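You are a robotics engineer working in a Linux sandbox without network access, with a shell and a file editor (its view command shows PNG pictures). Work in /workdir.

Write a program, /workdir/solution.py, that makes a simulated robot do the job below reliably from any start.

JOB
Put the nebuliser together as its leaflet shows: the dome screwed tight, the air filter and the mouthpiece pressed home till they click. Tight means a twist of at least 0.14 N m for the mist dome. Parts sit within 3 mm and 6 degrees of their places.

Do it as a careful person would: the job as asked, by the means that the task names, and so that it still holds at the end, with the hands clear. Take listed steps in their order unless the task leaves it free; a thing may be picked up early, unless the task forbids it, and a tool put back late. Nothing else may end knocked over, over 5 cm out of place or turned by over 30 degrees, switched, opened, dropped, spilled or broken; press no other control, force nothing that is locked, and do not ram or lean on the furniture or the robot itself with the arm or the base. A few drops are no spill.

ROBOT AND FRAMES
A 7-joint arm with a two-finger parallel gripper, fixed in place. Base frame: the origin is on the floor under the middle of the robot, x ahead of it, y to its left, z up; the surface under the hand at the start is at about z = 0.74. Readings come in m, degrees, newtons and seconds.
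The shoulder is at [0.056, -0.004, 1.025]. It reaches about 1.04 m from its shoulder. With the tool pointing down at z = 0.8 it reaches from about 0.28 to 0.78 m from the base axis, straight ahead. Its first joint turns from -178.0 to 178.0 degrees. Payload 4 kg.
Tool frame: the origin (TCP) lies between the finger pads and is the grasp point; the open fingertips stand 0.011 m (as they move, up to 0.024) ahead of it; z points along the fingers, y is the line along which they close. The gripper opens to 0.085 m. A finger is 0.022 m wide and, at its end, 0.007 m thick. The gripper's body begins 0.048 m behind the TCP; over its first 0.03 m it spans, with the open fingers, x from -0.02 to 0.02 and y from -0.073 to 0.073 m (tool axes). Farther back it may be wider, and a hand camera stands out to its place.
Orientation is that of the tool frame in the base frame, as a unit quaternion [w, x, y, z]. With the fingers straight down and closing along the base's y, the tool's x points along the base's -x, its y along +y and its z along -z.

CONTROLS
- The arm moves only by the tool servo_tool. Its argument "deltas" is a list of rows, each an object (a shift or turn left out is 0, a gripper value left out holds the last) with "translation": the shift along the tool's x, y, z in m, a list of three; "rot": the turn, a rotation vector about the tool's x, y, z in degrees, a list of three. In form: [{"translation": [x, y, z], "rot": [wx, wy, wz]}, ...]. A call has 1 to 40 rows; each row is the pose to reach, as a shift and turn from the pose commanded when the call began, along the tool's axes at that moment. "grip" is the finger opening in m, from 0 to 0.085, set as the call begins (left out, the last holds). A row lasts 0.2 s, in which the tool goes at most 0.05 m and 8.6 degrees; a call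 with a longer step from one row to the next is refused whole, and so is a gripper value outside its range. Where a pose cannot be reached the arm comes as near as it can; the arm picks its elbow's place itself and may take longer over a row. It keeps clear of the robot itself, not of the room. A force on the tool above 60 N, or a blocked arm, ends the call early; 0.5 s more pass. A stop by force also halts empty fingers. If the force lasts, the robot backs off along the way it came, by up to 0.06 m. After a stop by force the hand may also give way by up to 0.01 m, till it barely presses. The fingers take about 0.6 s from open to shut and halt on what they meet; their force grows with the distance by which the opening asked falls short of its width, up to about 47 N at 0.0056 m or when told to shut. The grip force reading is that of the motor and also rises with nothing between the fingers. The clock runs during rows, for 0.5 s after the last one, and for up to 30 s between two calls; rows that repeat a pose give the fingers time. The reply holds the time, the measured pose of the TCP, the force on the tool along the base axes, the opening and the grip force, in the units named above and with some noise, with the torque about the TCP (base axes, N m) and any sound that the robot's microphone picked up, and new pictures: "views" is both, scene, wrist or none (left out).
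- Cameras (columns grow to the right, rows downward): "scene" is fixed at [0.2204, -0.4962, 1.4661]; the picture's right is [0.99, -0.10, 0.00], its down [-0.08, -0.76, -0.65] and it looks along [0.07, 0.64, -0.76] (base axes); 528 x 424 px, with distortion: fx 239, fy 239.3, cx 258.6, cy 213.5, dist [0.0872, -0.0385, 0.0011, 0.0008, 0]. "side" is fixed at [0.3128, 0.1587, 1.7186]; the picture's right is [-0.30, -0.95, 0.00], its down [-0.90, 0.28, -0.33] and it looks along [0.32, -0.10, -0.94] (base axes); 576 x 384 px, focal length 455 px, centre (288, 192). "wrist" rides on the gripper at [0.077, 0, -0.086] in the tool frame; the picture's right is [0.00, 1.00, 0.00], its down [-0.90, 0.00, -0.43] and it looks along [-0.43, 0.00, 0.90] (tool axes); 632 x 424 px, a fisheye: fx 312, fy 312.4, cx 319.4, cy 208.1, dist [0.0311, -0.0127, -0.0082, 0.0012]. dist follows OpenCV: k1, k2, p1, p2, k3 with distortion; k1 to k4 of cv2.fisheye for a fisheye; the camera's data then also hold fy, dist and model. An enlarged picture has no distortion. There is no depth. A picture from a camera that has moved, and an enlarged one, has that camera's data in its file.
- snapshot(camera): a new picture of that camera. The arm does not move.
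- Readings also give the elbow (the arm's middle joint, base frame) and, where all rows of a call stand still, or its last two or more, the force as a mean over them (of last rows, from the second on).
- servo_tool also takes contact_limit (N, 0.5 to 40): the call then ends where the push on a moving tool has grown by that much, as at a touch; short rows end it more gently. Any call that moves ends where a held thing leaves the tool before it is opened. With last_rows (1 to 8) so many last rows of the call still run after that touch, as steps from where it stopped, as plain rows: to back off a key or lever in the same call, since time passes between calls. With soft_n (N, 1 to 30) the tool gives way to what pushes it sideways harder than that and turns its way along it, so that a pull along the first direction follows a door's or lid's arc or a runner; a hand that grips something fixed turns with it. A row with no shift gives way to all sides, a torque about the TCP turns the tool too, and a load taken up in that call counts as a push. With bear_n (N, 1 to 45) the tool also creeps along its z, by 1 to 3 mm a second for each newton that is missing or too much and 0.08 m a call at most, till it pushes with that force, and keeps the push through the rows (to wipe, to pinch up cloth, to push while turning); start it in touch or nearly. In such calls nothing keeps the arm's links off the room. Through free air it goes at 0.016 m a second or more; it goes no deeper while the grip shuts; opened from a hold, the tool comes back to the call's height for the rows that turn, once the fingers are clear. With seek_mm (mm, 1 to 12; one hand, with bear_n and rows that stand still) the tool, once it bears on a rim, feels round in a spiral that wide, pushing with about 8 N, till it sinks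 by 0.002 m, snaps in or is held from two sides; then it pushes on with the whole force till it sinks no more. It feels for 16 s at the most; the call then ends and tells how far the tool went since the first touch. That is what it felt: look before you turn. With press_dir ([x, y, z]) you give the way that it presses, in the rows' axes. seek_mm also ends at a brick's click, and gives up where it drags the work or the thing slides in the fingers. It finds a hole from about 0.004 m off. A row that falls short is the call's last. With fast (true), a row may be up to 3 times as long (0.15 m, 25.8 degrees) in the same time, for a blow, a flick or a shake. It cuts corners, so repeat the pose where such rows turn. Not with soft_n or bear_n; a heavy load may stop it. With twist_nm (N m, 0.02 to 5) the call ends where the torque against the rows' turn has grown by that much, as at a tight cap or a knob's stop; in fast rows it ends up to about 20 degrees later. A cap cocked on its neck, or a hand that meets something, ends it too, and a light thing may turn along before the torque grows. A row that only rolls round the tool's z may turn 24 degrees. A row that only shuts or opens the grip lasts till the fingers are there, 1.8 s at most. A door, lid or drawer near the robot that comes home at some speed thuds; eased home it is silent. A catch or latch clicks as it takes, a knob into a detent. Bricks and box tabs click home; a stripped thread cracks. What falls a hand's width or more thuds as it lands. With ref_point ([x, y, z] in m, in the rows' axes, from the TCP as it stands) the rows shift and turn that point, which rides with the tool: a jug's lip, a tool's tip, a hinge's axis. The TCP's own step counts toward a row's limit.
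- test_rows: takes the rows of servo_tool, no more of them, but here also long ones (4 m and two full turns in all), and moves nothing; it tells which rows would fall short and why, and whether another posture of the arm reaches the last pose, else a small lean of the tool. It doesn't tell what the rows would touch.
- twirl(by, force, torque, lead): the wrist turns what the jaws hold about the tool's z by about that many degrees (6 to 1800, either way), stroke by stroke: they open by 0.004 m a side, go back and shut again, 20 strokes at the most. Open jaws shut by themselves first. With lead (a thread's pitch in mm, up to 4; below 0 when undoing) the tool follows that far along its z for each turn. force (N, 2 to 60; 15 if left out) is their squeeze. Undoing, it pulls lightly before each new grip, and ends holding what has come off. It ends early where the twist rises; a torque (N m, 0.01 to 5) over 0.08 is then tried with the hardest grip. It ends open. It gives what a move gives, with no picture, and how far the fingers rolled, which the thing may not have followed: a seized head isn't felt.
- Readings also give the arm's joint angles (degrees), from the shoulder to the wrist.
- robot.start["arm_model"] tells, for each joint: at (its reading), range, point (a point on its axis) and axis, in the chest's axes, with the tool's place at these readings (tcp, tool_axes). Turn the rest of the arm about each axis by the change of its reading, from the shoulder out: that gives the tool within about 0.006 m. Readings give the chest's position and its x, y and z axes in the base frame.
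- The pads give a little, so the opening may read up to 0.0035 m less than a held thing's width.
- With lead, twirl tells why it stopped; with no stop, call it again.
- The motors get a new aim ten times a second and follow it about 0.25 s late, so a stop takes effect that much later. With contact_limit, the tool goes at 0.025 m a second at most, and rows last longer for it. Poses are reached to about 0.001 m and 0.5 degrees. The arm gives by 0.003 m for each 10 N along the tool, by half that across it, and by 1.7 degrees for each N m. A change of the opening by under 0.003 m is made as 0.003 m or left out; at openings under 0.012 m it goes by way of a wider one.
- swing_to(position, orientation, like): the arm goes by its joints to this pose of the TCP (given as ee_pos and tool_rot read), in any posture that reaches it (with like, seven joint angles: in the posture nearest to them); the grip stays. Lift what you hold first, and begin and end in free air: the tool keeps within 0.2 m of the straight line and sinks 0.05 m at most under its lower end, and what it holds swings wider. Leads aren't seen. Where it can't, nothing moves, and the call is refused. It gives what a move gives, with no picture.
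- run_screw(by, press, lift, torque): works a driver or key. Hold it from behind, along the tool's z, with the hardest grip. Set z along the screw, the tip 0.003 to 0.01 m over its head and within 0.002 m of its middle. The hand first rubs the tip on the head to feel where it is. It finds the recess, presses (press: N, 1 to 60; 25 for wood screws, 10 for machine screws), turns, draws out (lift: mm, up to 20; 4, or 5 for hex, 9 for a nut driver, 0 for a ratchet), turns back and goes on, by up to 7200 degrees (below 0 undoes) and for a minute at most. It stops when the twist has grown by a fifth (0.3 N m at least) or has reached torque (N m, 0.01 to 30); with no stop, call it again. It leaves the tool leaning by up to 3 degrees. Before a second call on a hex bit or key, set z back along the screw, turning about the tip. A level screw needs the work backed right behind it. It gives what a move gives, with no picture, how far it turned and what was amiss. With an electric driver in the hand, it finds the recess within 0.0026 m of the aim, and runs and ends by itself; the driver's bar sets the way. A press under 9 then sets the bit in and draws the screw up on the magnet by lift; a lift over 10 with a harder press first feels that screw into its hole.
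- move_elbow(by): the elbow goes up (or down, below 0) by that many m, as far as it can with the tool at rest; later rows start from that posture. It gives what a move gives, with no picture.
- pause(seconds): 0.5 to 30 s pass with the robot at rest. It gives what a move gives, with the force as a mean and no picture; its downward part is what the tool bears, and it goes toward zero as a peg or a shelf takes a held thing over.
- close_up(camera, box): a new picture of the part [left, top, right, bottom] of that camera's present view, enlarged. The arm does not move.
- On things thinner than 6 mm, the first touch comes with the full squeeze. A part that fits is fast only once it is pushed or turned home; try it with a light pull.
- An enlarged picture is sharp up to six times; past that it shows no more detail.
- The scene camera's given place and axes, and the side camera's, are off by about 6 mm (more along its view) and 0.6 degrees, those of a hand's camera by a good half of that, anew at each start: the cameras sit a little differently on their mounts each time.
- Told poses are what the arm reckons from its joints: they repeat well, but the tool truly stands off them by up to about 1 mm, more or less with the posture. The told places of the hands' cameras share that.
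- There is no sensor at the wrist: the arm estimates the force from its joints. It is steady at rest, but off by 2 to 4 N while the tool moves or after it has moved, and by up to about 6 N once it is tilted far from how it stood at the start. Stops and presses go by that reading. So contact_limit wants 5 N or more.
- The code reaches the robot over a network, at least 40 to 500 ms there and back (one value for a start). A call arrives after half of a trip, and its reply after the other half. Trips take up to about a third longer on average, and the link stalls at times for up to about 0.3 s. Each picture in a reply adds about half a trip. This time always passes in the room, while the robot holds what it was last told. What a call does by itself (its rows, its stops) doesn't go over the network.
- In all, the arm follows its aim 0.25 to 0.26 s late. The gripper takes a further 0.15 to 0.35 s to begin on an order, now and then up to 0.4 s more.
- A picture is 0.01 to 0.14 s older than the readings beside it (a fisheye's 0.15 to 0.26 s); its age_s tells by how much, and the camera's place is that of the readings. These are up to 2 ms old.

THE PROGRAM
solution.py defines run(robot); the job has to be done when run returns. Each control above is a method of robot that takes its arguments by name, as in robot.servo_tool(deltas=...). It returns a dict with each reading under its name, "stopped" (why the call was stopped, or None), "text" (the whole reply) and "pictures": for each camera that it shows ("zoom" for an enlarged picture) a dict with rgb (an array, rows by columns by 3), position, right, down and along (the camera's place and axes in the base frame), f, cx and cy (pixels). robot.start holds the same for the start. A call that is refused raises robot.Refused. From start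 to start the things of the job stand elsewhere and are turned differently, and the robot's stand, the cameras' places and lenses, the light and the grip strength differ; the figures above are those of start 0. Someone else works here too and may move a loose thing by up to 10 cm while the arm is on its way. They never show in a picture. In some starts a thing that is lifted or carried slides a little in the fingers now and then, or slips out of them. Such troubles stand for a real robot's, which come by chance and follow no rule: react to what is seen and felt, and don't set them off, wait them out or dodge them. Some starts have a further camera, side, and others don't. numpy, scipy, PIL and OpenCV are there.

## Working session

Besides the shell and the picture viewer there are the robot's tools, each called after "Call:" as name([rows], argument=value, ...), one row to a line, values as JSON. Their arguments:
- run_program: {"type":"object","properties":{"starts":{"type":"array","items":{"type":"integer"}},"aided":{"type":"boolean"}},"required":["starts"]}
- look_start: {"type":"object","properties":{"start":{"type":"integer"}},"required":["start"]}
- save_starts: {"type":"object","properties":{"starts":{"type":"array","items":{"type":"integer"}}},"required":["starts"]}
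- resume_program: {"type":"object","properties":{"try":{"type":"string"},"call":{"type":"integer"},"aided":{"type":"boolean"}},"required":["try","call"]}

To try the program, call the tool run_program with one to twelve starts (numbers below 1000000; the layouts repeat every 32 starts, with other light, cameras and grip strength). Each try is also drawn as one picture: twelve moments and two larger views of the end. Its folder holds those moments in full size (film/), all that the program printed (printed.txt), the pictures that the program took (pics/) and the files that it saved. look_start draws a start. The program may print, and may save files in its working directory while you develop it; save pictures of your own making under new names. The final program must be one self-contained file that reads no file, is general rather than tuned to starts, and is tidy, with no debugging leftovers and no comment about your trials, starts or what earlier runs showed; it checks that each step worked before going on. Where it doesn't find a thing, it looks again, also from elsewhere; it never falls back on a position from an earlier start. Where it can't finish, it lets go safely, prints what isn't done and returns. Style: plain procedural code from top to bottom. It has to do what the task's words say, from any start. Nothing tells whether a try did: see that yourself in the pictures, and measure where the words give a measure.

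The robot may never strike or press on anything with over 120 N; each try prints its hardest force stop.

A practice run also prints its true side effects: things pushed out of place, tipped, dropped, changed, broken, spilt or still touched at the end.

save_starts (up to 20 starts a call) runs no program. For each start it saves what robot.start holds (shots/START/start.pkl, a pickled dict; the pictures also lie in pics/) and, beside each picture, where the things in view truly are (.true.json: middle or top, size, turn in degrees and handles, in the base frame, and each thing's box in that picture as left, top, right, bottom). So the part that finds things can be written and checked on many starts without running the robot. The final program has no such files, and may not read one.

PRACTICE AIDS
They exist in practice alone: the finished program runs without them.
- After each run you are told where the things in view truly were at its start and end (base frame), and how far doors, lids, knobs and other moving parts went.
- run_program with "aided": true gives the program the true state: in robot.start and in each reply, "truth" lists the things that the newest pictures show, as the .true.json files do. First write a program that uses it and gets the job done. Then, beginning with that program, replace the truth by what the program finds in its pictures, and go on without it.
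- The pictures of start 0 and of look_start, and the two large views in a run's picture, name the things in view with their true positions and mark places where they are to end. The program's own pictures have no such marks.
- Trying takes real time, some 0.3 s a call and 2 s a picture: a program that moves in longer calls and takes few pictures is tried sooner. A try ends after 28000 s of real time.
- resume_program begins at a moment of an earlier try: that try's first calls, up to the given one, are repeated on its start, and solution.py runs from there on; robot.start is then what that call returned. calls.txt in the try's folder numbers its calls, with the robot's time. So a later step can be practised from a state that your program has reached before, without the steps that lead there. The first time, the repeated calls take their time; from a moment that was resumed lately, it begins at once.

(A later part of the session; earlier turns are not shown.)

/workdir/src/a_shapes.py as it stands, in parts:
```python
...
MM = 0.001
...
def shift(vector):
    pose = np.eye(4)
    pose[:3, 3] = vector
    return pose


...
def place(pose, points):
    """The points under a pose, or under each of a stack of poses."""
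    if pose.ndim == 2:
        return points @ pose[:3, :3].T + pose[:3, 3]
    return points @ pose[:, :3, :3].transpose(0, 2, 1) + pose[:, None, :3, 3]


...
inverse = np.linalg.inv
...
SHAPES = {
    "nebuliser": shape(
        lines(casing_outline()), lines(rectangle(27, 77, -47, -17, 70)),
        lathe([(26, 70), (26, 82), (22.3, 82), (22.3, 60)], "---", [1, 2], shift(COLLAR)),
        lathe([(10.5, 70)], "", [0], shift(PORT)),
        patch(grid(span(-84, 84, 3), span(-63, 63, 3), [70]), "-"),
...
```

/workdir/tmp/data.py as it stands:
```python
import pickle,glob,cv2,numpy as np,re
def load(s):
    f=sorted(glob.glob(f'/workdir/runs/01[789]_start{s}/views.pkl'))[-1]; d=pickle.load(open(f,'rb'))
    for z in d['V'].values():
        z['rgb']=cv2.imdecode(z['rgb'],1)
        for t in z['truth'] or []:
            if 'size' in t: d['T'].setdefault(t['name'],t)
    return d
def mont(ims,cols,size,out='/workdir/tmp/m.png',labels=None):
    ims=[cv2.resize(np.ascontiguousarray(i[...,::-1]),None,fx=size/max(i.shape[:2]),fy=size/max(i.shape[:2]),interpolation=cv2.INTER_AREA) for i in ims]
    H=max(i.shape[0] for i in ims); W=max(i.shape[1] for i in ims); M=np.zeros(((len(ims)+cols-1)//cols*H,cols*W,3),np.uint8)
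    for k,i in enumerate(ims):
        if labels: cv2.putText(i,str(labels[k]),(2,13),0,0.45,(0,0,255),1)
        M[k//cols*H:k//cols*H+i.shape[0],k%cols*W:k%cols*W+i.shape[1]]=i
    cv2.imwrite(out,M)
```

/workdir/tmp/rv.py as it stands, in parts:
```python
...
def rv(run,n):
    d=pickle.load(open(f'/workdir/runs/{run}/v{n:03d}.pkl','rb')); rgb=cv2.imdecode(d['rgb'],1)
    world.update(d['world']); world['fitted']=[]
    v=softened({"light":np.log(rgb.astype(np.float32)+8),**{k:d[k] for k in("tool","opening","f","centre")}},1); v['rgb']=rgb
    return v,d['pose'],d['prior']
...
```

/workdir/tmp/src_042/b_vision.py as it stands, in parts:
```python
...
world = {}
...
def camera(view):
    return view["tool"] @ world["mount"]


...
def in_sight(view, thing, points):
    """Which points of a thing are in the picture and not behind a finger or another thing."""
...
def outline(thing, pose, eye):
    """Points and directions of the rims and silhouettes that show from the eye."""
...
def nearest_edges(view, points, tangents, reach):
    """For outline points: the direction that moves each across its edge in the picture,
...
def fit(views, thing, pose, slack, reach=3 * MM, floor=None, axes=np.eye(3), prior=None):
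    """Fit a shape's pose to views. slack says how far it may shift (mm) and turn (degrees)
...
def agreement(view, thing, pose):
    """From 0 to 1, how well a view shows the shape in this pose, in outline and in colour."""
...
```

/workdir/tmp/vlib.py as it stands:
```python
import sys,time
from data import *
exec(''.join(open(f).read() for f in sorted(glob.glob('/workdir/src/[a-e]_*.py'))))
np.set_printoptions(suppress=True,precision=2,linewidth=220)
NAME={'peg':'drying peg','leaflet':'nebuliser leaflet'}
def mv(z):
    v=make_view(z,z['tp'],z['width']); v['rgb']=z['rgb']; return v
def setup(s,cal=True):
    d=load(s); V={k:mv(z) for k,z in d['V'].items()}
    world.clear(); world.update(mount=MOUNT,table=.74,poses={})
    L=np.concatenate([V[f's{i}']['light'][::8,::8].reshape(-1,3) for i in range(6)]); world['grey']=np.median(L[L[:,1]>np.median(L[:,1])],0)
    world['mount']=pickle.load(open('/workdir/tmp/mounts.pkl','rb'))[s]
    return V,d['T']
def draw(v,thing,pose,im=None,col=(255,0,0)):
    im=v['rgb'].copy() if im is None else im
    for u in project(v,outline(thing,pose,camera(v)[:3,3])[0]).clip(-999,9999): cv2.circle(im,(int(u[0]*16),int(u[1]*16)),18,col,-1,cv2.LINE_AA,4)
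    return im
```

View /workdir/runs/054_start119/film.png

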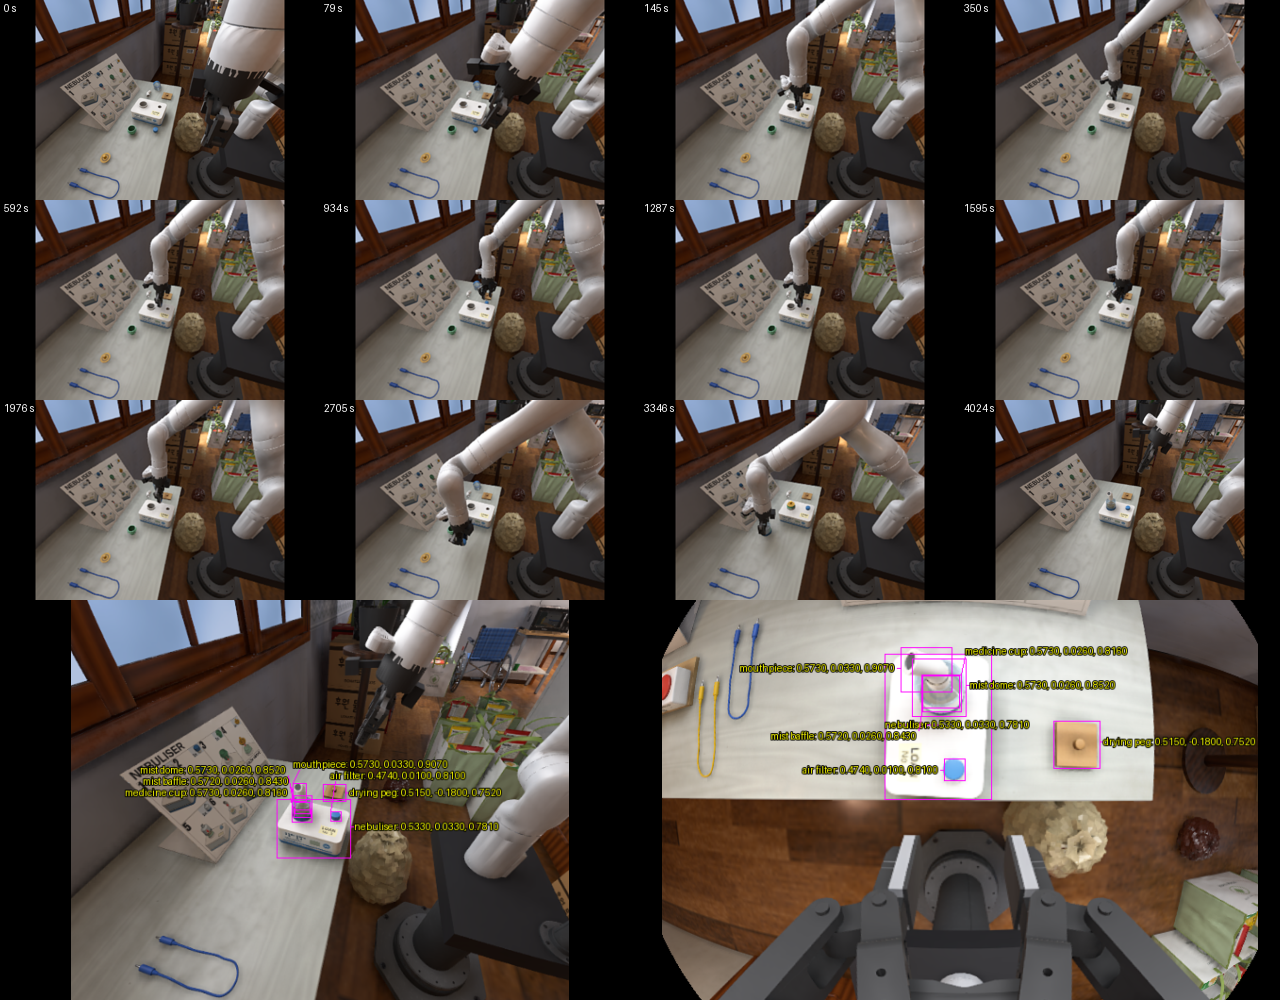

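```bash
cd /workdir && cat src/z_dev.py && cat tmp/lg.sh && head -20 runs/054_start119/calls.txt && ls runs/054_start119/pics | wc -l
```

```text
# ================= DEV WRAPPER =================
import time as _t, pickle as _pk
np.set_printoptions(suppress=True, precision=1, linewidth=200)
_N = {"n": 0, "depth": 0, "truth": None}
_LOG = open("log.txt", "w")
def _p(*a): print(" " * _N["depth"] + " ".join(str(x) for x in a), file=_LOG, flush=True)
def _fmt(v):
    if isinstance(v, np.ndarray) and v.shape == (4, 4):
        return f"<{v[:3,3]*1000} z{np.round(v[:3,2],2).tolist()} x{np.round(v[:3,0],2).tolist()}>"
    if isinstance(v, list) and v and isinstance(v[0], tuple): v = v[0]
    if isinstance(v, (tuple, list)): return "(" + ",".join(_fmt(x) for x in v[:5]) + ")"
    if isinstance(v, (float, np.floating)): return f"{v:.4f}"
    if isinstance(v, (str, bool, int, np.bool_)) or v is None: return str(v)
    return "."
def _wrap(fn):
    f = globals()[fn]
    def g(*a, **k):
        t = _t.process_time(); _p(">", fn, *[x for x in a if isinstance(x, str)]); _N["depth"] += 1
        try: r = f(*a, **k)
        finally: _N["depth"] -= 1
        _p("<", fn, _fmt(r), f"{_t.process_time()-t:.0f}s"); return r
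    globals()[fn] = g
for _f in "get_ready find_all inspect plan_ahead choose_move reach_for pick_up choose_end press press_mouthpiece set_in lower feel_for_opening comes_free make_room search_askew deliver screw_dome fit_part see_in_hand off_seat swing_home".split(): _wrap(_f)
_agreement = agreement
_mv = make_view
def make_view(picture, *a): return dict(_mv(picture, *a), raw=np.log(picture["rgb"].astype(np.float32) + 8))
def _save(view, thing, pose, tag):
    im = np.clip(np.exp(view["light"]) - 8, 0, 255).astype(np.uint8).copy()
    pts = outline(thing, pose, camera(view)[:3, 3])[0]; sh = in_sight(view, thing, pts)
    for u, s in zip(project(view, pts).clip(-999, 9999), sh):
        cv2.circle(im, (int(u[0] * 16), int(u[1] * 16)), 16, (255, 0, 0) if s else (0, 0, 255), -1, cv2.LINE_AA, 4)
    _pk.dump(dict(rgb=cv2.imencode(".png", np.round(np.exp(view.get("raw", view["light"])) - 8).clip(0, 255).astype(np.uint8))[1], world={k: world[k] for k in ("mount", "grey", "poses")}, pose=pose, prior=_N.get("prior"), **{k: view[k] for k in ("tool", "opening", "f", "centre")}), open(f"v{_N['n']+1:03d}.pkl", "wb"))
    _N["n"] += 1; cv2.imwrite(f"d{_N['n']:03d}_{tag.replace(' ','_')}.jpg", im[..., ::-1])
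def agreement(view, thing, pose):
    import sys
    r = _agreement(view, thing, pose); who = sys._getframe(1).f_code.co_name
    if who in ("reach_for",): _save(view, thing, pose, who); _p(who, f"agree {r:.2f} pic {_N['n']}", _fmt(pose))
    return r
_see = see_in_hand
def see_in_hand(view, name, grasp, width):
    _N["prior"] = grasp; r = _see(view, name, grasp, width); g = r[1]
    _save(view, SHAPES[name], view["tool"] @ inverse(g), "hand")
    d = inverse(g) @ grasp
    _p("hand", f"agree {_agreement(view, SHAPES[name], view['tool'] @ inverse(g)):.2f} pic {_N['n']} moved", (place(inverse(g), SHAPES[name]['middle']) - place(inverse(grasp), SHAPES[name]['middle'])) * 1000, turn_of(d)); return r
_search = search
def search(views, name, centre, radius, floor):
    r = _search(views, name, centre, radius, floor)
    if radius < 0.05: _N["views"] = views; _p("search", f"{r[0][0]:.2f}")
    return r
_roll = roll
def roll(robot):
    r = _roll(robot); _N.setdefault("tw", []).append(r); return r
_sd = screw_dome
def screw_dome(robot):
    _N["tw"] = []; r = _sd(robot); _p("twists", _N["tw"]); return r
_inspect = inspect
def inspect(robot, name, pose):
    _N["views"] = []; r = _inspect(robot, name, pose); pose = world["poses"].get(name, pose)
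    for v in _N["views"]: _save(v, SHAPES[name], pose, name)
    _p("seen" if r else "UNSEEN", name, f"{score(_N['views'], name, pose) if _N['views'] else -1:.2f} pic {_N['n']}", _fmt(pose), "mid", middle_of(name, pose) * 1000); return r
class _R:
    def __init__(s, r): s.r = r; s.start = r.start; s.Refused = r.Refused; s.n = 0
    def __getattr__(s, k):
        def f(**a):
            r = getattr(s.r, k)(**a); s.n += 1
            if k == "test_rows":
                if "would fall short" in r: _p("! test", str(r["would fall short"])[:160])
            elif "ee_pos" in r and (r.get("stopped") or "heard" in r["text"] or "contact_limit" in a or "short" in r["text"] or k != "servo_tool" or abs(r["ft_force"][2]) > 9) and k != "close_up":
                _p("!", s.n, k, r["ee_pos"], "F", r["ft_force"], "w", r["width"], "q", [round(q) for q in r["joint angles"]], str(r.get("stopped"))[:70], [l for l in r["text"].split("\n") if "heard" in l or "short" in l])
            return r
        return f
_run = run
def run(robot):
    _run(_R(robot))
#!/bin/bash
f=/workdir/runs/$1/log.txt; [ -f $f ] || f=/workdir/runs/$1/printed.txt
grep -v "^ *> \|^ *search\|< inspect\|< see_in_hand\|< reach_for True\|swing\|< lower\|< comes_free True\|off_seat\|pick_up held\|deliver False" $f | sed -E 's/^ +//; s/ None \[\]//; s/stopped in row ([0-9]+): the force on the tool changed.*/TOUCH\1/; s/servo_tool //; s/ q \[[^]]*\]//; s/ [0-9]+s$//; s/ mid \[.*//; s/^! test row [0-9, ]*\(row [0-9]*: ([^(;]*).*/! test \1/; s/out of reach, approached as far as the arm can/OOR/; s/ \(1 is at the shoulder\)//; s/-0\.0\b/0/g; s/\b0\.0\b/0/g; s/, /,/g' | grep -v "^! [0-9]* \[.*F \[[^]]*\] w [0-9.]*$" | uniq | cut -c1-150
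1 1.5 s servo_tool
2 9.0 s swing_to
3 11.5 s servo_tool
4 11.8 s close_up
5 16.0 s servo_tool
6 16.3 s close_up
7 16.6 s close_up
8 18.3 s servo_tool
9 19.4 s servo_tool
10 19.7 s close_up
11 22.6 s servo_tool
12 23.7 s servo_tool
13 28.2 s servo_tool
14 30.7 s swing_to
15 32.2 s servo_tool
16 32.5 s close_up
17 35.8 s servo_tool
18 36.0 s close_up
19 38.7 s servo_tool
20 38.9 s close_up
448
```

```bash
cd /workdir && ls runs/054_start119/pics | grep png | head -80 | tr '\n' ' '; cat tmp/mont.py; python - <<'E'
import re
L=[l.split() for l in open('/workdir/runs/054_start119/calls.txt')]
s=''
for l in L[:330]:
    s+=f"{l[0]}:{float(l[1]):.0f}{l[3][:2]}{l[3][-1]} "
print(s)
E
```

```text
000_scene.png 000_side.png 000_wrist.png 005_zoom.png 008_zoom.png 009_zoom.png 012_zoom.png 020_zoom.png 023_zoom.png 025_zoom.png 028_zoom.png 030_zoom.png 033_zoom.png 040_zoom.png 044_zoom.png 049_zoom.png 054_zoom.png 059_zoom.png 063_zoom.png 073_zoom.png 085_zoom.png 1001_zoom.png 1015_zoom.png 1029_zoom.png 102_zoom.png 1040_zoom.png 1044_zoom.png 1050_zoom.png 1059_zoom.png 1073_zoom.png 1087_zoom.png 1102_zoom.png 1116_zoom.png 1126_zoom.png 1130_zoom.png 1136_zoom.png 1146_zoom.png 1161_zoom.png 1175_zoom.png 1189_zoom.png 118_zoom.png 1204_zoom.png 1212_zoom.png 1216_zoom.png 1220_zoom.png 1222_zoom.png 1224_zoom.png 1226_zoom.png 1228_zoom.png 1230_zoom.png 1235_zoom.png 1239_zoom.png 1245_zoom.png 1249_zoom.png 1253_zoom.png 1257_zoom.png 1266_zoom.png 1282_zoom.png 1286_zoom.png 1290_zoom.png 1292_zoom.png 1294_zoom.png 1296_zoom.png 1298_zoom.png 1300_zoom.png 1304_zoom.png 1308_zoom.png 1316_zoom.png 1327_zoom.png 1339_zoom.png 1343_zoom.png 1349_zoom.png 134_zoom.png 1358_zoom.png 1375_zoom.png 1379_zoom.png 1383_zoom.png 1387_zoom.png 1393_zoom.png 1402_zoom.png import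 sys,cv2,numpy as np
# usage: mont.py out cols size [rot] files...
out=sys.argv[1]; cols=int(sys.argv[2]); size=int(sys.argv[3]); fs=sys.argv[4:]
rot=False
if fs[0]=='rot': rot=True; fs=fs[1:]
ims=[]
for f in fs:
    i=cv2.imread(f)
    if rot: i=i[::-1,::-1].copy()
    s=size/max(i.shape[:2]); i=cv2.resize(i,None,fx=s,fy=s,interpolation=cv2.INTER_AREA if s<1 else cv2.INTER_CUBIC)
    cv2.putText(i,'/'.join(f.split('/')[-3::2])[-26:],(2,12),0,0.4,(0,0,255),1)
    ims.append(i)
H=max(i.shape[0] for i in ims); W=max(i.shape[1] for i in ims)
rows=(len(ims)+cols-1)//cols
M=np.zeros((rows*H,cols*W,3),np.uint8)
for k,i in enumerate(ims): M[k//cols*H:k//cols*H+i.shape[0],k%cols*W:k%cols*W+i.shape[1]]=i
cv2.imwrite(out,M)
1:2sel 2:9swo 3:12sel 4:12clp 5:16sel 6:16clp 7:17clp 8:18sel 9:19sel 10:20clp 11:23sel 12:24sel 13:28sel 14:31swo 15:32sel 16:32clp 17:36sel 18:36clp 19:39sel 20:39clp 21:42sel 22:42clp 23:46sel 24:46clp 25:48sel 26:49clp 27:79tes 28:79tes 29:83sel 30:87sel 31:87clp 32:87tes 33:88tes 34:91sel 35:91clp 36:95tes 37:96tes 38:99sel 39:99clp 40:100tes 41:100tes 42:103sel 43:104clp 44:106tes 45:106tes 46:109sel 47:110clp 48:110tes 49:110tes 50:114sel 51:114clp 52:118tes 53:119sel 54:120sel 55:121tes 56:124sel 57:126sel 58:129sel 59:129clp 60:131sel 61:136sel 62:137sel 63:138sel 64:141sel 65:141tes 66:142tes 67:145sel 68:149sel 69:149clp 70:152sel 71:156sel 72:157sel 73:159pae 74:160sel 75:162sel 76:163sel 77:165sel 78:182sel 79:184sel 80:185tes 81:185tes 82:187sel 83:187clp 84:191sel 85:194sel 86:196sel 87:198pae 88:199sel 89:201sel 90:202sel 91:204sel 92:221sel 93:223sel 94:224tes 95:224tes 96:226sel 97:226clp 98:230sel 99:233sel 100:235sel 101:236pae 102:238sel 103:239sel 104:241sel 105:243sel 106:260sel 107:262sel 108:262tes 109:263tes 110:265sel 111:265clp 112:269sel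 113:272sel 114:274sel 115:275pae 116:276sel 117:278sel 118:280sel 119:281sel 120:299sel 121:301sel 122:301tes 123:302tes 124:305sel 125:305clp 126:309sel 127:313sel 128:315sel 129:316sel 130:317sel 131:319sel 132:320tes 133:320tes 134:323sel 135:323clp 136:324tes 137:324tes 138:327sel 139:327clp 140:332tes 141:333sel 142:334sel 143:334tes 144:338sel 145:338clp 146:339sel 147:344sel 148:346sel 149:347sel 150:350sel 151:351tes 152:351tes 153:354sel 154:355clp 155:358sel 156:362sel 157:363sel 158:364pae 159:366sel 160:367sel 161:369sel 162:371sel 163:388sel 164:390sel 165:390tes 166:391tes 167:393sel 168:393clp 169:396sel 170:400sel 171:401sel 172:402pae 173:404sel 174:406sel 175:407sel 176:409sel 177:426sel 178:428sel 179:429tes 180:429tes 181:431sel 182:431clp 183:435sel 184:438sel 185:440sel 186:441pae 187:443sel 188:444sel 189:446sel 190:447sel 191:465sel 192:467sel 193:467tes 194:467tes 195:470sel 196:470clp 197:474sel 198:477sel 199:479sel 200:480pae 201:482sel 202:483sel 203:484sel 204:486sel 205:504sel 206:506sel 207:506tes 208:506tes 209:510sel 210:510clp 211:514sel 212:518sel 213:520sel 214:521sel 215:522sel 216:524sel 217:524tes 218:525tes 219:528sel 220:529clp 221:529tes 222:529tes 223:532sel 224:533clp 225:536tes 226:537sel 227:538sel 228:539tes 229:542sel 230:542clp 231:544sel 232:549sel 233:550sel 234:552sel 235:555sel 236:555tes 237:555tes 238:559sel 239:559clp 240:562sel 241:566sel 242:568sel 243:569pae 244:570sel 245:572sel 246:573sel 247:575sel 248:592sel 249:594sel 250:595tes 251:595tes 252:597sel 253:597clp 254:601sel 255:604sel 256:606sel 257:607pae 258:609sel 259:610sel 260:612sel 261:614sel 262:631sel 263:633sel 264:633tes 265:634tes 266:636sel 267:636clp 268:640sel 269:643sel 270:644sel 271:646pae 272:647sel 273:649sel 274:650sel 275:652sel 276:669sel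 277:672sel 278:672tes 279:672tes 280:674sel 281:674clp 282:678sel 283:681sel 284:683sel 285:684pae 286:686sel 287:687sel 288:689sel 289:690sel 290:708sel 291:710sel 292:710tes 293:710tes 294:714sel 295:714clp 296:718sel 297:722sel 298:724sel 299:725sel 300:726sel 301:728sel 302:729tes 303:729tes 304:732sel 305:732clp 306:733tes 307:733tes 308:736sel 309:736clp 310:741tes 311:742sel 312:744sel 313:744tes 314:747sel 315:749sel 316:749clp 317:751sel 318:756sel 319:757sel 320:758sel 321:761sel 322:762tes 323:762tes 324:765sel 325:766clp 326:769sel 327:772sel 328:774sel 329:775pae 330:777sel 
```

```bash
cd /workdir && P=runs/054_start119/pics; python tmp/mont.py tmp/m.png 4 400 $P/040_zoom.png $P/044_zoom.png $P/049_zoom.png $P/054_zoom.png $P/063_zoom.png $P/073_zoom.png $P/085_zoom.png $P/102_zoom.png $P/1212_zoom.png $P/1235_zoom.png $P/1239_zoom.png $P/1282_zoom.png; ls $P | grep png | sort -n | tr '\n' ' ' | sed 's/_zoom.png//g'
```

```text
000_scene.png 000_side.png 000_wrist.png 005 008 009 012 020 023 025 028 030 033 040 044 049 054 059 063 073 085 102 118 134 150 161 165 172 182 198 213 228 243 253 258 264 273 289 304 319 334 344 348 356 365 380 395 409 424 435 439 446 457 461 469 478 493 507 522 538 548 552 558 568 583 598 612 627 637 641 648 657 672 682 686 693 703 717 732 746 761 772 776 782 792 806 821 835 851 855 865 869 875 885 900 914 928 943 953 957 963 972 986 1001 1015 1029 1040 1044 1050 1059 1073 1087 1102 1116 1126 1130 1136 1146 1161 1175 1189 1204 1212 1216 1220 1222 1224 1226 1228 1230 1235 1239 1245 1249 1253 1257 1266 1282 1286 1290 1292 1294 1296 1298 1300 1304 1308 1316 1327 1339 1343 1349 1358 1375 1379 1383 1387 1393 1402 1412 1416 1420 1424 1430 1441 1451 1455 1459 1461 1463 1465 1467 1469 1474 1478 1485 1498 1509 1514 1520 1531 1542 1547 1552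 1577 1581 1585 1590 1595 1597 1599 1601 1603 1605 1610 1614 1622 1637 1641 1649 1663 1667 1673 1683 1687 1699 1703 1711 1723 1727 1734 1749 1753 1760 1771 1782 1786 1792 1803 1819 1823 1830 1853 1857 
```

View /workdir/tmp/m.png

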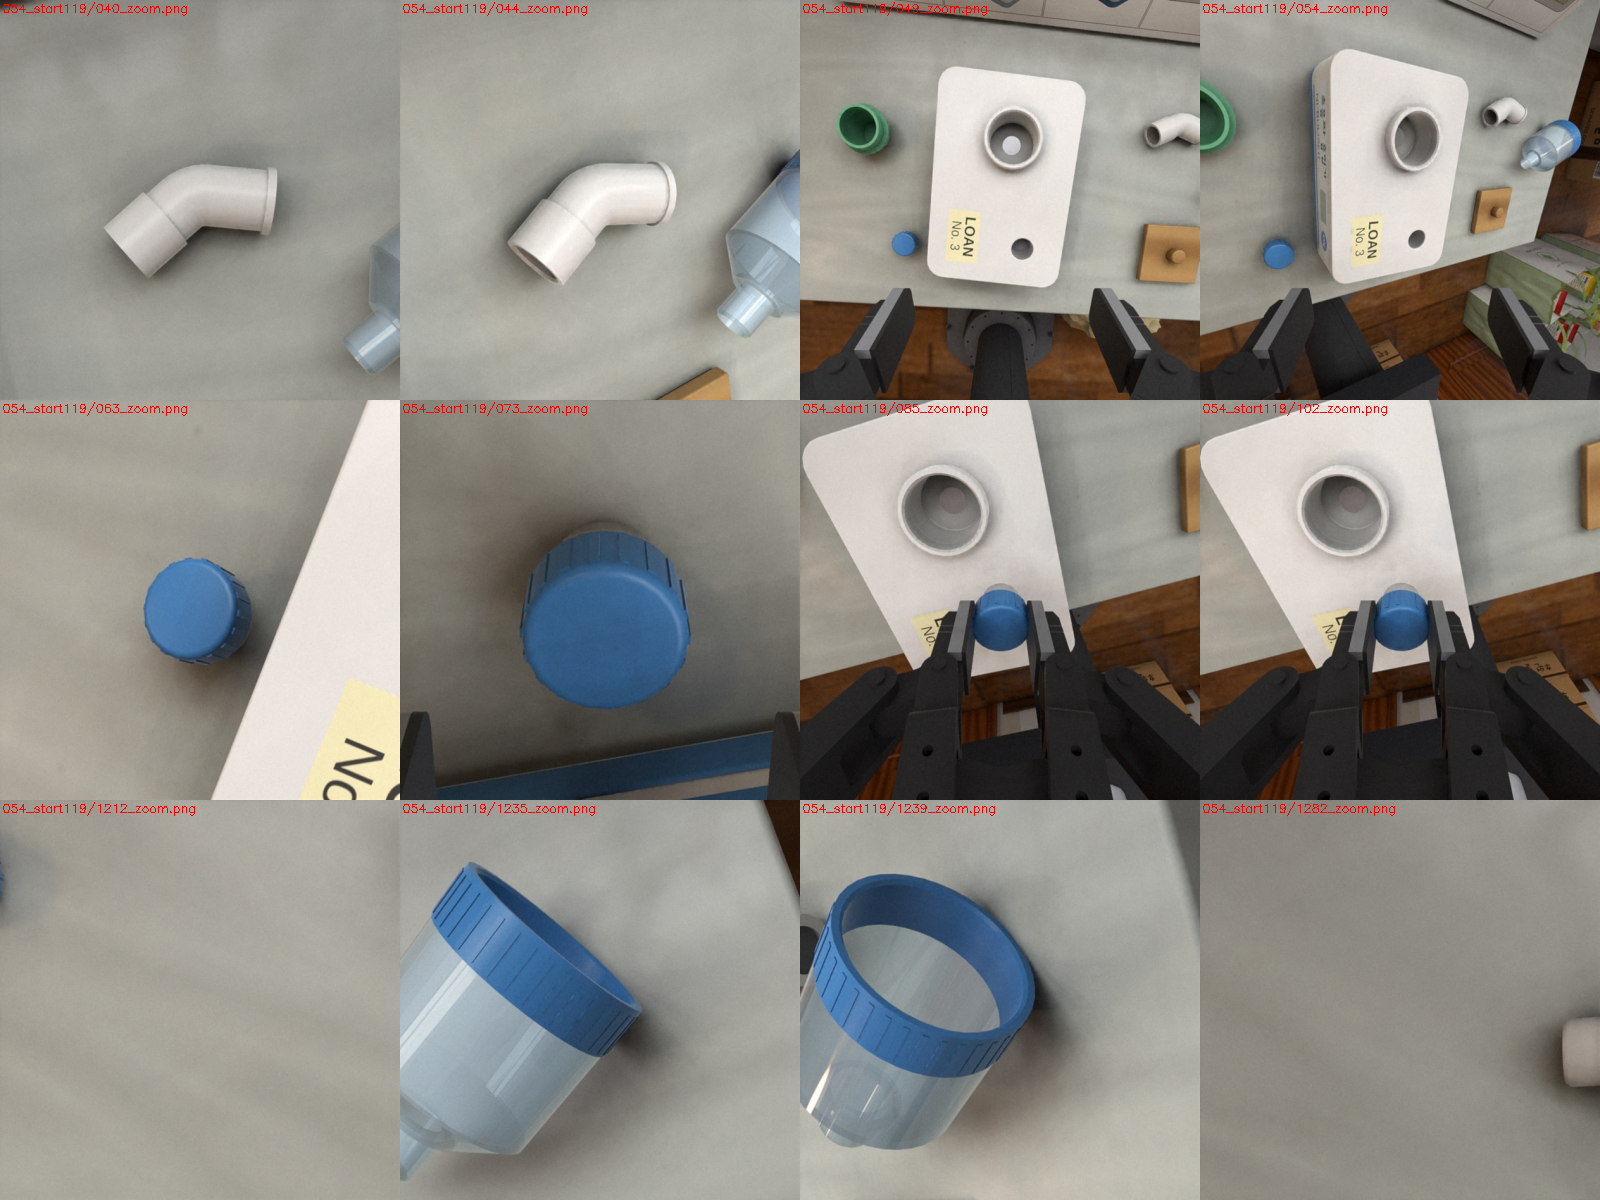

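```bash
cd /workdir; cp -r src tmp/src_053; cat tmp/rv.py; cat tmp/sub.py; ls runs | sed 's/_start.*//' | uniq | tr '\n' ' '; ls runs/039_start58 | head -70 | tr '\n' ' '; nproc; cat runs/054_start119/pics/085_zoom.json
```

```text
from vlib import *
def rv(run,n):
    d=pickle.load(open(f'/workdir/runs/{run}/v{n:03d}.pkl','rb')); rgb=cv2.imdecode(d['rgb'],1)
    world.update(d['world']); world['fitted']=[]
    v=softened({"light":np.log(rgb.astype(np.float32)+8),**{k:d[k] for k in("tool","opening","f","centre")}},1); v['rgb']=rgb
    return v,d['pose'],d['prior']
def crop(v,thing,pose,im,pad=20):
    u=project(v,place(pose,thing['hull'])); c=(u.min(0)+u.max(0))/2; h=int(np.ptp(u,axis=0).max()/2+pad)
    M=np.float32([[300/h,0,300-c[0]*300/h],[0,300/h,300-c[1]*300/h]]); return cv2.warpAffine(im,M,(600,600),flags=cv2.INTER_CUBIC)
def sub(f,a,b,n=1):
    f='/workdir/src/'+f; s=open(f).read(); assert a in s,(f,a); open(f,'w').write(s.replace(a,b,n))
def redef(f,name,new):
    import re
    f='/workdir/src/'+f; s=open(f).read(); m=re.search(r'^def '+name+r'\(.*?(?=^\S|\Z)(?<=\n)',s[0:],re.S|re.M)
    i=s.index('\ndef '+name+'(')+1; j=i+4
    m=re.search(r'\n\n\n\S',s[j:]); j=j+m.start()+1 if m else len(s)
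    open(f,'w').write(s[:i]+new.strip('\n')+'\n'+s[j:])
002 004 005 006 007 008 009 010 011 012 013 014 015 016 017 018 019 020 021 022 023 024 025 026 027 028 029 030 031 032 033 034 035 036 037 038 039 040 041 042 043 044 045 046 047 048 049 050 051 052 053 054 calls.txt d001_nebuliser.jpg d002_nebuliser.jpg d003_air_filter.jpg d004_air_filter.jpg d005_reach_for.jpg d006_hand.jpg d007_air_filter.jpg d008_air_filter.jpg d009_medicine_cup.jpg d010_medicine_cup.jpg d011_reach_for.jpg d012_hand.jpg d013_medicine_cup.jpg d014_medicine_cup.jpg d015_mist_baffle.jpg d016_mist_baffle.jpg d017_reach_for.jpg d018_hand.jpg d019_mist_baffle.jpg d020_mist_baffle.jpg d021_mist_dome.jpg d022_mist_dome.jpg d023_reach_for.jpg d024_hand.jpg d025_mist_dome.jpg d026_mist_dome.jpg d027_reach_for.jpg d028_hand.jpg d029_mist_dome.jpg d030_mist_dome.jpg d031_reach_for.jpg d032_nebuliser.jpg d033_nebuliser.jpg d034_mist_dome.jpg d035_mist_dome.jpg d036_mouthpiece.jpg d037_mouthpiece.jpg d038_reach_for.jpg d039_hand.jpg d040_hand.jpg d041_mouthpiece.jpg d042_mouthpiece.jpg d043_reach_for.jpg d044_hand.jpg d045_mouthpiece.jpg d046_mouthpiece.jpg d047_reach_for.jpg d048_hand.jpg d049_mouthpiece.jpg d050_mouthpiece.jpg d051_reach_for.jpg d052_hand.jpg d053_mouthpiece.jpg d054_mouthpiece.jpg d055_reach_for.jpg d056_mouthpiece.jpg d057_mouthpiece.jpg film film.png log.txt pics printed.txt solution.py v001.pkl v002.pkl v003.pkl v004.pkl v005.pkl v006.pkl 2
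{"position": [0.5974, -0.0159, 0.9695], "right": [-0.3101, -0.9508, -0.002], "down": [-0.8589, 0.2792, 0.4293], "along": [-0.4075, 0.1348, -0.9032], "f": 429.7, "cx": 316.8, "cy": 260.7, "age_s": 0.183}
```

```bash
cd /workdir/tmp && cat vlib.py | head -20; cat > t40.py <<'E'
# how well does register tell a moved nebuliser?  (dev views of runs 039/040)
import sys,glob,re,os,pickle
from rv import *
thing=SHAPES['nebuliser']
def groups(view,pose):
    eye=camera(view)[:3,3]
    points,tangents=outline(thing,pose,eye); shown=in_sight(view,thing,points)
    if shown.sum()<20: return (0,0,0,0)
    _,_,clear=nearest_edges(view,points[shown],tangents[shown],0.4*MM)
    c=np.minimum(clear*2,1); t=np.abs(tangents[shown]@pose[:3,:3])
    out=[]
    for k in (0,1):
        m=t[:,k]>0.7; out+= [c[m].mean() if m.any() else 0, m.sum()]
    return tuple(out)
rng=np.random.default_rng(0); R=[]
for run in sorted(glob.glob('/workdir/runs/039_*')+glob.glob('/workdir/runs/040_*')):
    name=os.path.basename(run)
    for f in sorted(glob.glob(run+'/d*.jpg')):
        n=int(os.path.basename(f)[1:4]); tag=os.path.basename(f)[5:-4]
        if tag in('reach_for','nebuliser'): continue
        v,pose,prior=rv(name,n); world['poses']=dict(world['poses'])
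        neb=world['poses'].get('nebuliser')
        if neb is None: continue
        loc=place(inverse(neb),pose[:3,3])
        if not(abs(loc[0])<0.09 and abs(loc[1])<0.06 and loc[2]>0.045): continue
        P=dict(world['poses'])
        row=[]
        for d in [(0,0)]+[(rng.choice([-1,1])*rng.uniform(8,60),rng.normal()*1.5),(rng.normal()*1.5,rng.choice([-1,1])*rng.uniform(8,60))]:
            before=neb@shift((d[0]*MM,d[1]*MM,0))
            seen=fit([v],thing,before,(3,3,1.5,0.2,0.2,3),5*MM)
            row.append((agreement(v,thing,seen),*groups(v,seen),np.linalg.norm((seen-neb)[:2,3])/MM,*d))
        R.append((name,n,tag,row))
pickle.dump(R,open('t40.pkl','wb')); print(len(R))
E
time python t40.py && python - <<'E'
import pickle,numpy as np
np.set_printoptions(precision=2,suppress=True,linewidth=200)
R=pickle.load(open('/workdir/tmp/t40.pkl','rb'))
for kind in ('hand','other'):
    A=np.array([r[3] for r in R if (r[2]=='hand')==(kind=='hand')]); print(kind,len(A))
    q=[0,1,5,25,50,75,95,99,100]
    for k,l in enumerate(('true','x','y')):
        B=A[:,k]; 
        if k: B=B[B[:,5]>3]
        print(l,len(B),'agree',np.percentile(B[:,0],q),'\n     min group',np.percentile(np.minimum(B[:,1],B[:,3]),q),'\n     min count',np.percentile(np.minimum(B[:,2],B[:,4]),q))
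E
```

```text
import sys,time
from data import *
exec(''.join(open(f).read() for f in sorted(glob.glob('/workdir/src/[a-e]_*.py'))))
np.set_printoptions(suppress=True,precision=2,linewidth=220)
NAME={'peg':'drying peg','leaflet':'nebuliser leaflet'}
def mv(z):
    v=make_view(z,z['tp'],z['width']); v['rgb']=z['rgb']; return v
def setup(s,cal=True):
    d=load(s); V={k:mv(z) for k,z in d['V'].items()}
    world.clear(); world.update(mount=MOUNT,table=.74,poses={})
    L=np.concatenate([V[f's{i}']['light'][::8,::8].reshape(-1,3) for i in range(6)]); world['grey']=np.median(L[L[:,1]>np.median(L[:,1])],0)
    world['mount']=pickle.load(open('/workdir/tmp/mounts.pkl','rb'))[s]
    return V,d['T']
def draw(v,thing,pose,im=None,col=(255,0,0)):
    im=v['rgb'].copy() if im is None else im
    for u in project(v,outline(thing,pose,camera(v)[:3,3])[0]).clip(-999,9999): cv2.circle(im,(int(u[0]*16),int(u[1]*16)),18,col,-1,cv2.LINE_AA,4)
    return im
351
hand 97
true 97 agree [0.57 0.65 0.71 0.77 0.83 0.9  0.93 0.95 0.97] 
     min group [0.43 0.46 0.61 0.73 0.81 0.86 0.92 0.93 0.96] 
     min count [ 81.    82.92 109.4  158.   178.   200.   239.4  252.28 259.  ]
x 97 agree [0.18 0.19 0.22 0.27 0.31 0.37 0.47 0.51 0.53] 
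     min group [0.02 0.05 0.07 0.12 0.16 0.2  0.25 0.28 0.3 ] 
     min count [ 99.   108.6  129.6  175.   207.   238.   266.2  278.12 281.  ]
y 97 agree [0.09 0.11 0.14 0.2  0.25 0.29 0.39 0.44 0.46] 
     min group [0.04 0.06 0.09 0.13 0.17 0.22 0.26 0.26 0.3 ] 
     min count [ 84.   100.32 124.6  177.   201.   235.   270.2  276.2  305.  ]
other 254
true 254 agree [0.35 0.36 0.39 0.58 0.72 0.89 0.99 1.   1.  ] 
     min group [0.69 0.72 0.81 0.9  0.98 0.99 1.   1.   1.  ] 
     min count [ 39.    41.06  50.65  66.25  98.5  129.75 171.05 178.   178.  ]
x 253 agree [0.06 0.09 0.14 0.24 0.32 0.4  0.51 0.59 0.64] 
     min group [0.01 0.02 0.04 0.09 0.14 0.18 0.26 0.33 0.64] 
     min count [ 40.    54.6   67.6  101.   131.   173.   221.   246.76 259.  ]
y 254 agree [0.06 0.07 0.1  0.16 0.2  0.25 0.34 0.38 0.44] 
     min group [0.   0.03 0.05 0.11 0.15 0.2  0.28 0.36 0.42] 
     min count [ 40.    51.65  62.   105.5  144.   173.   222.35 248.82 268.  ]
real	1m25.023s
user	1m22.467s
sys	0m1.406s
```

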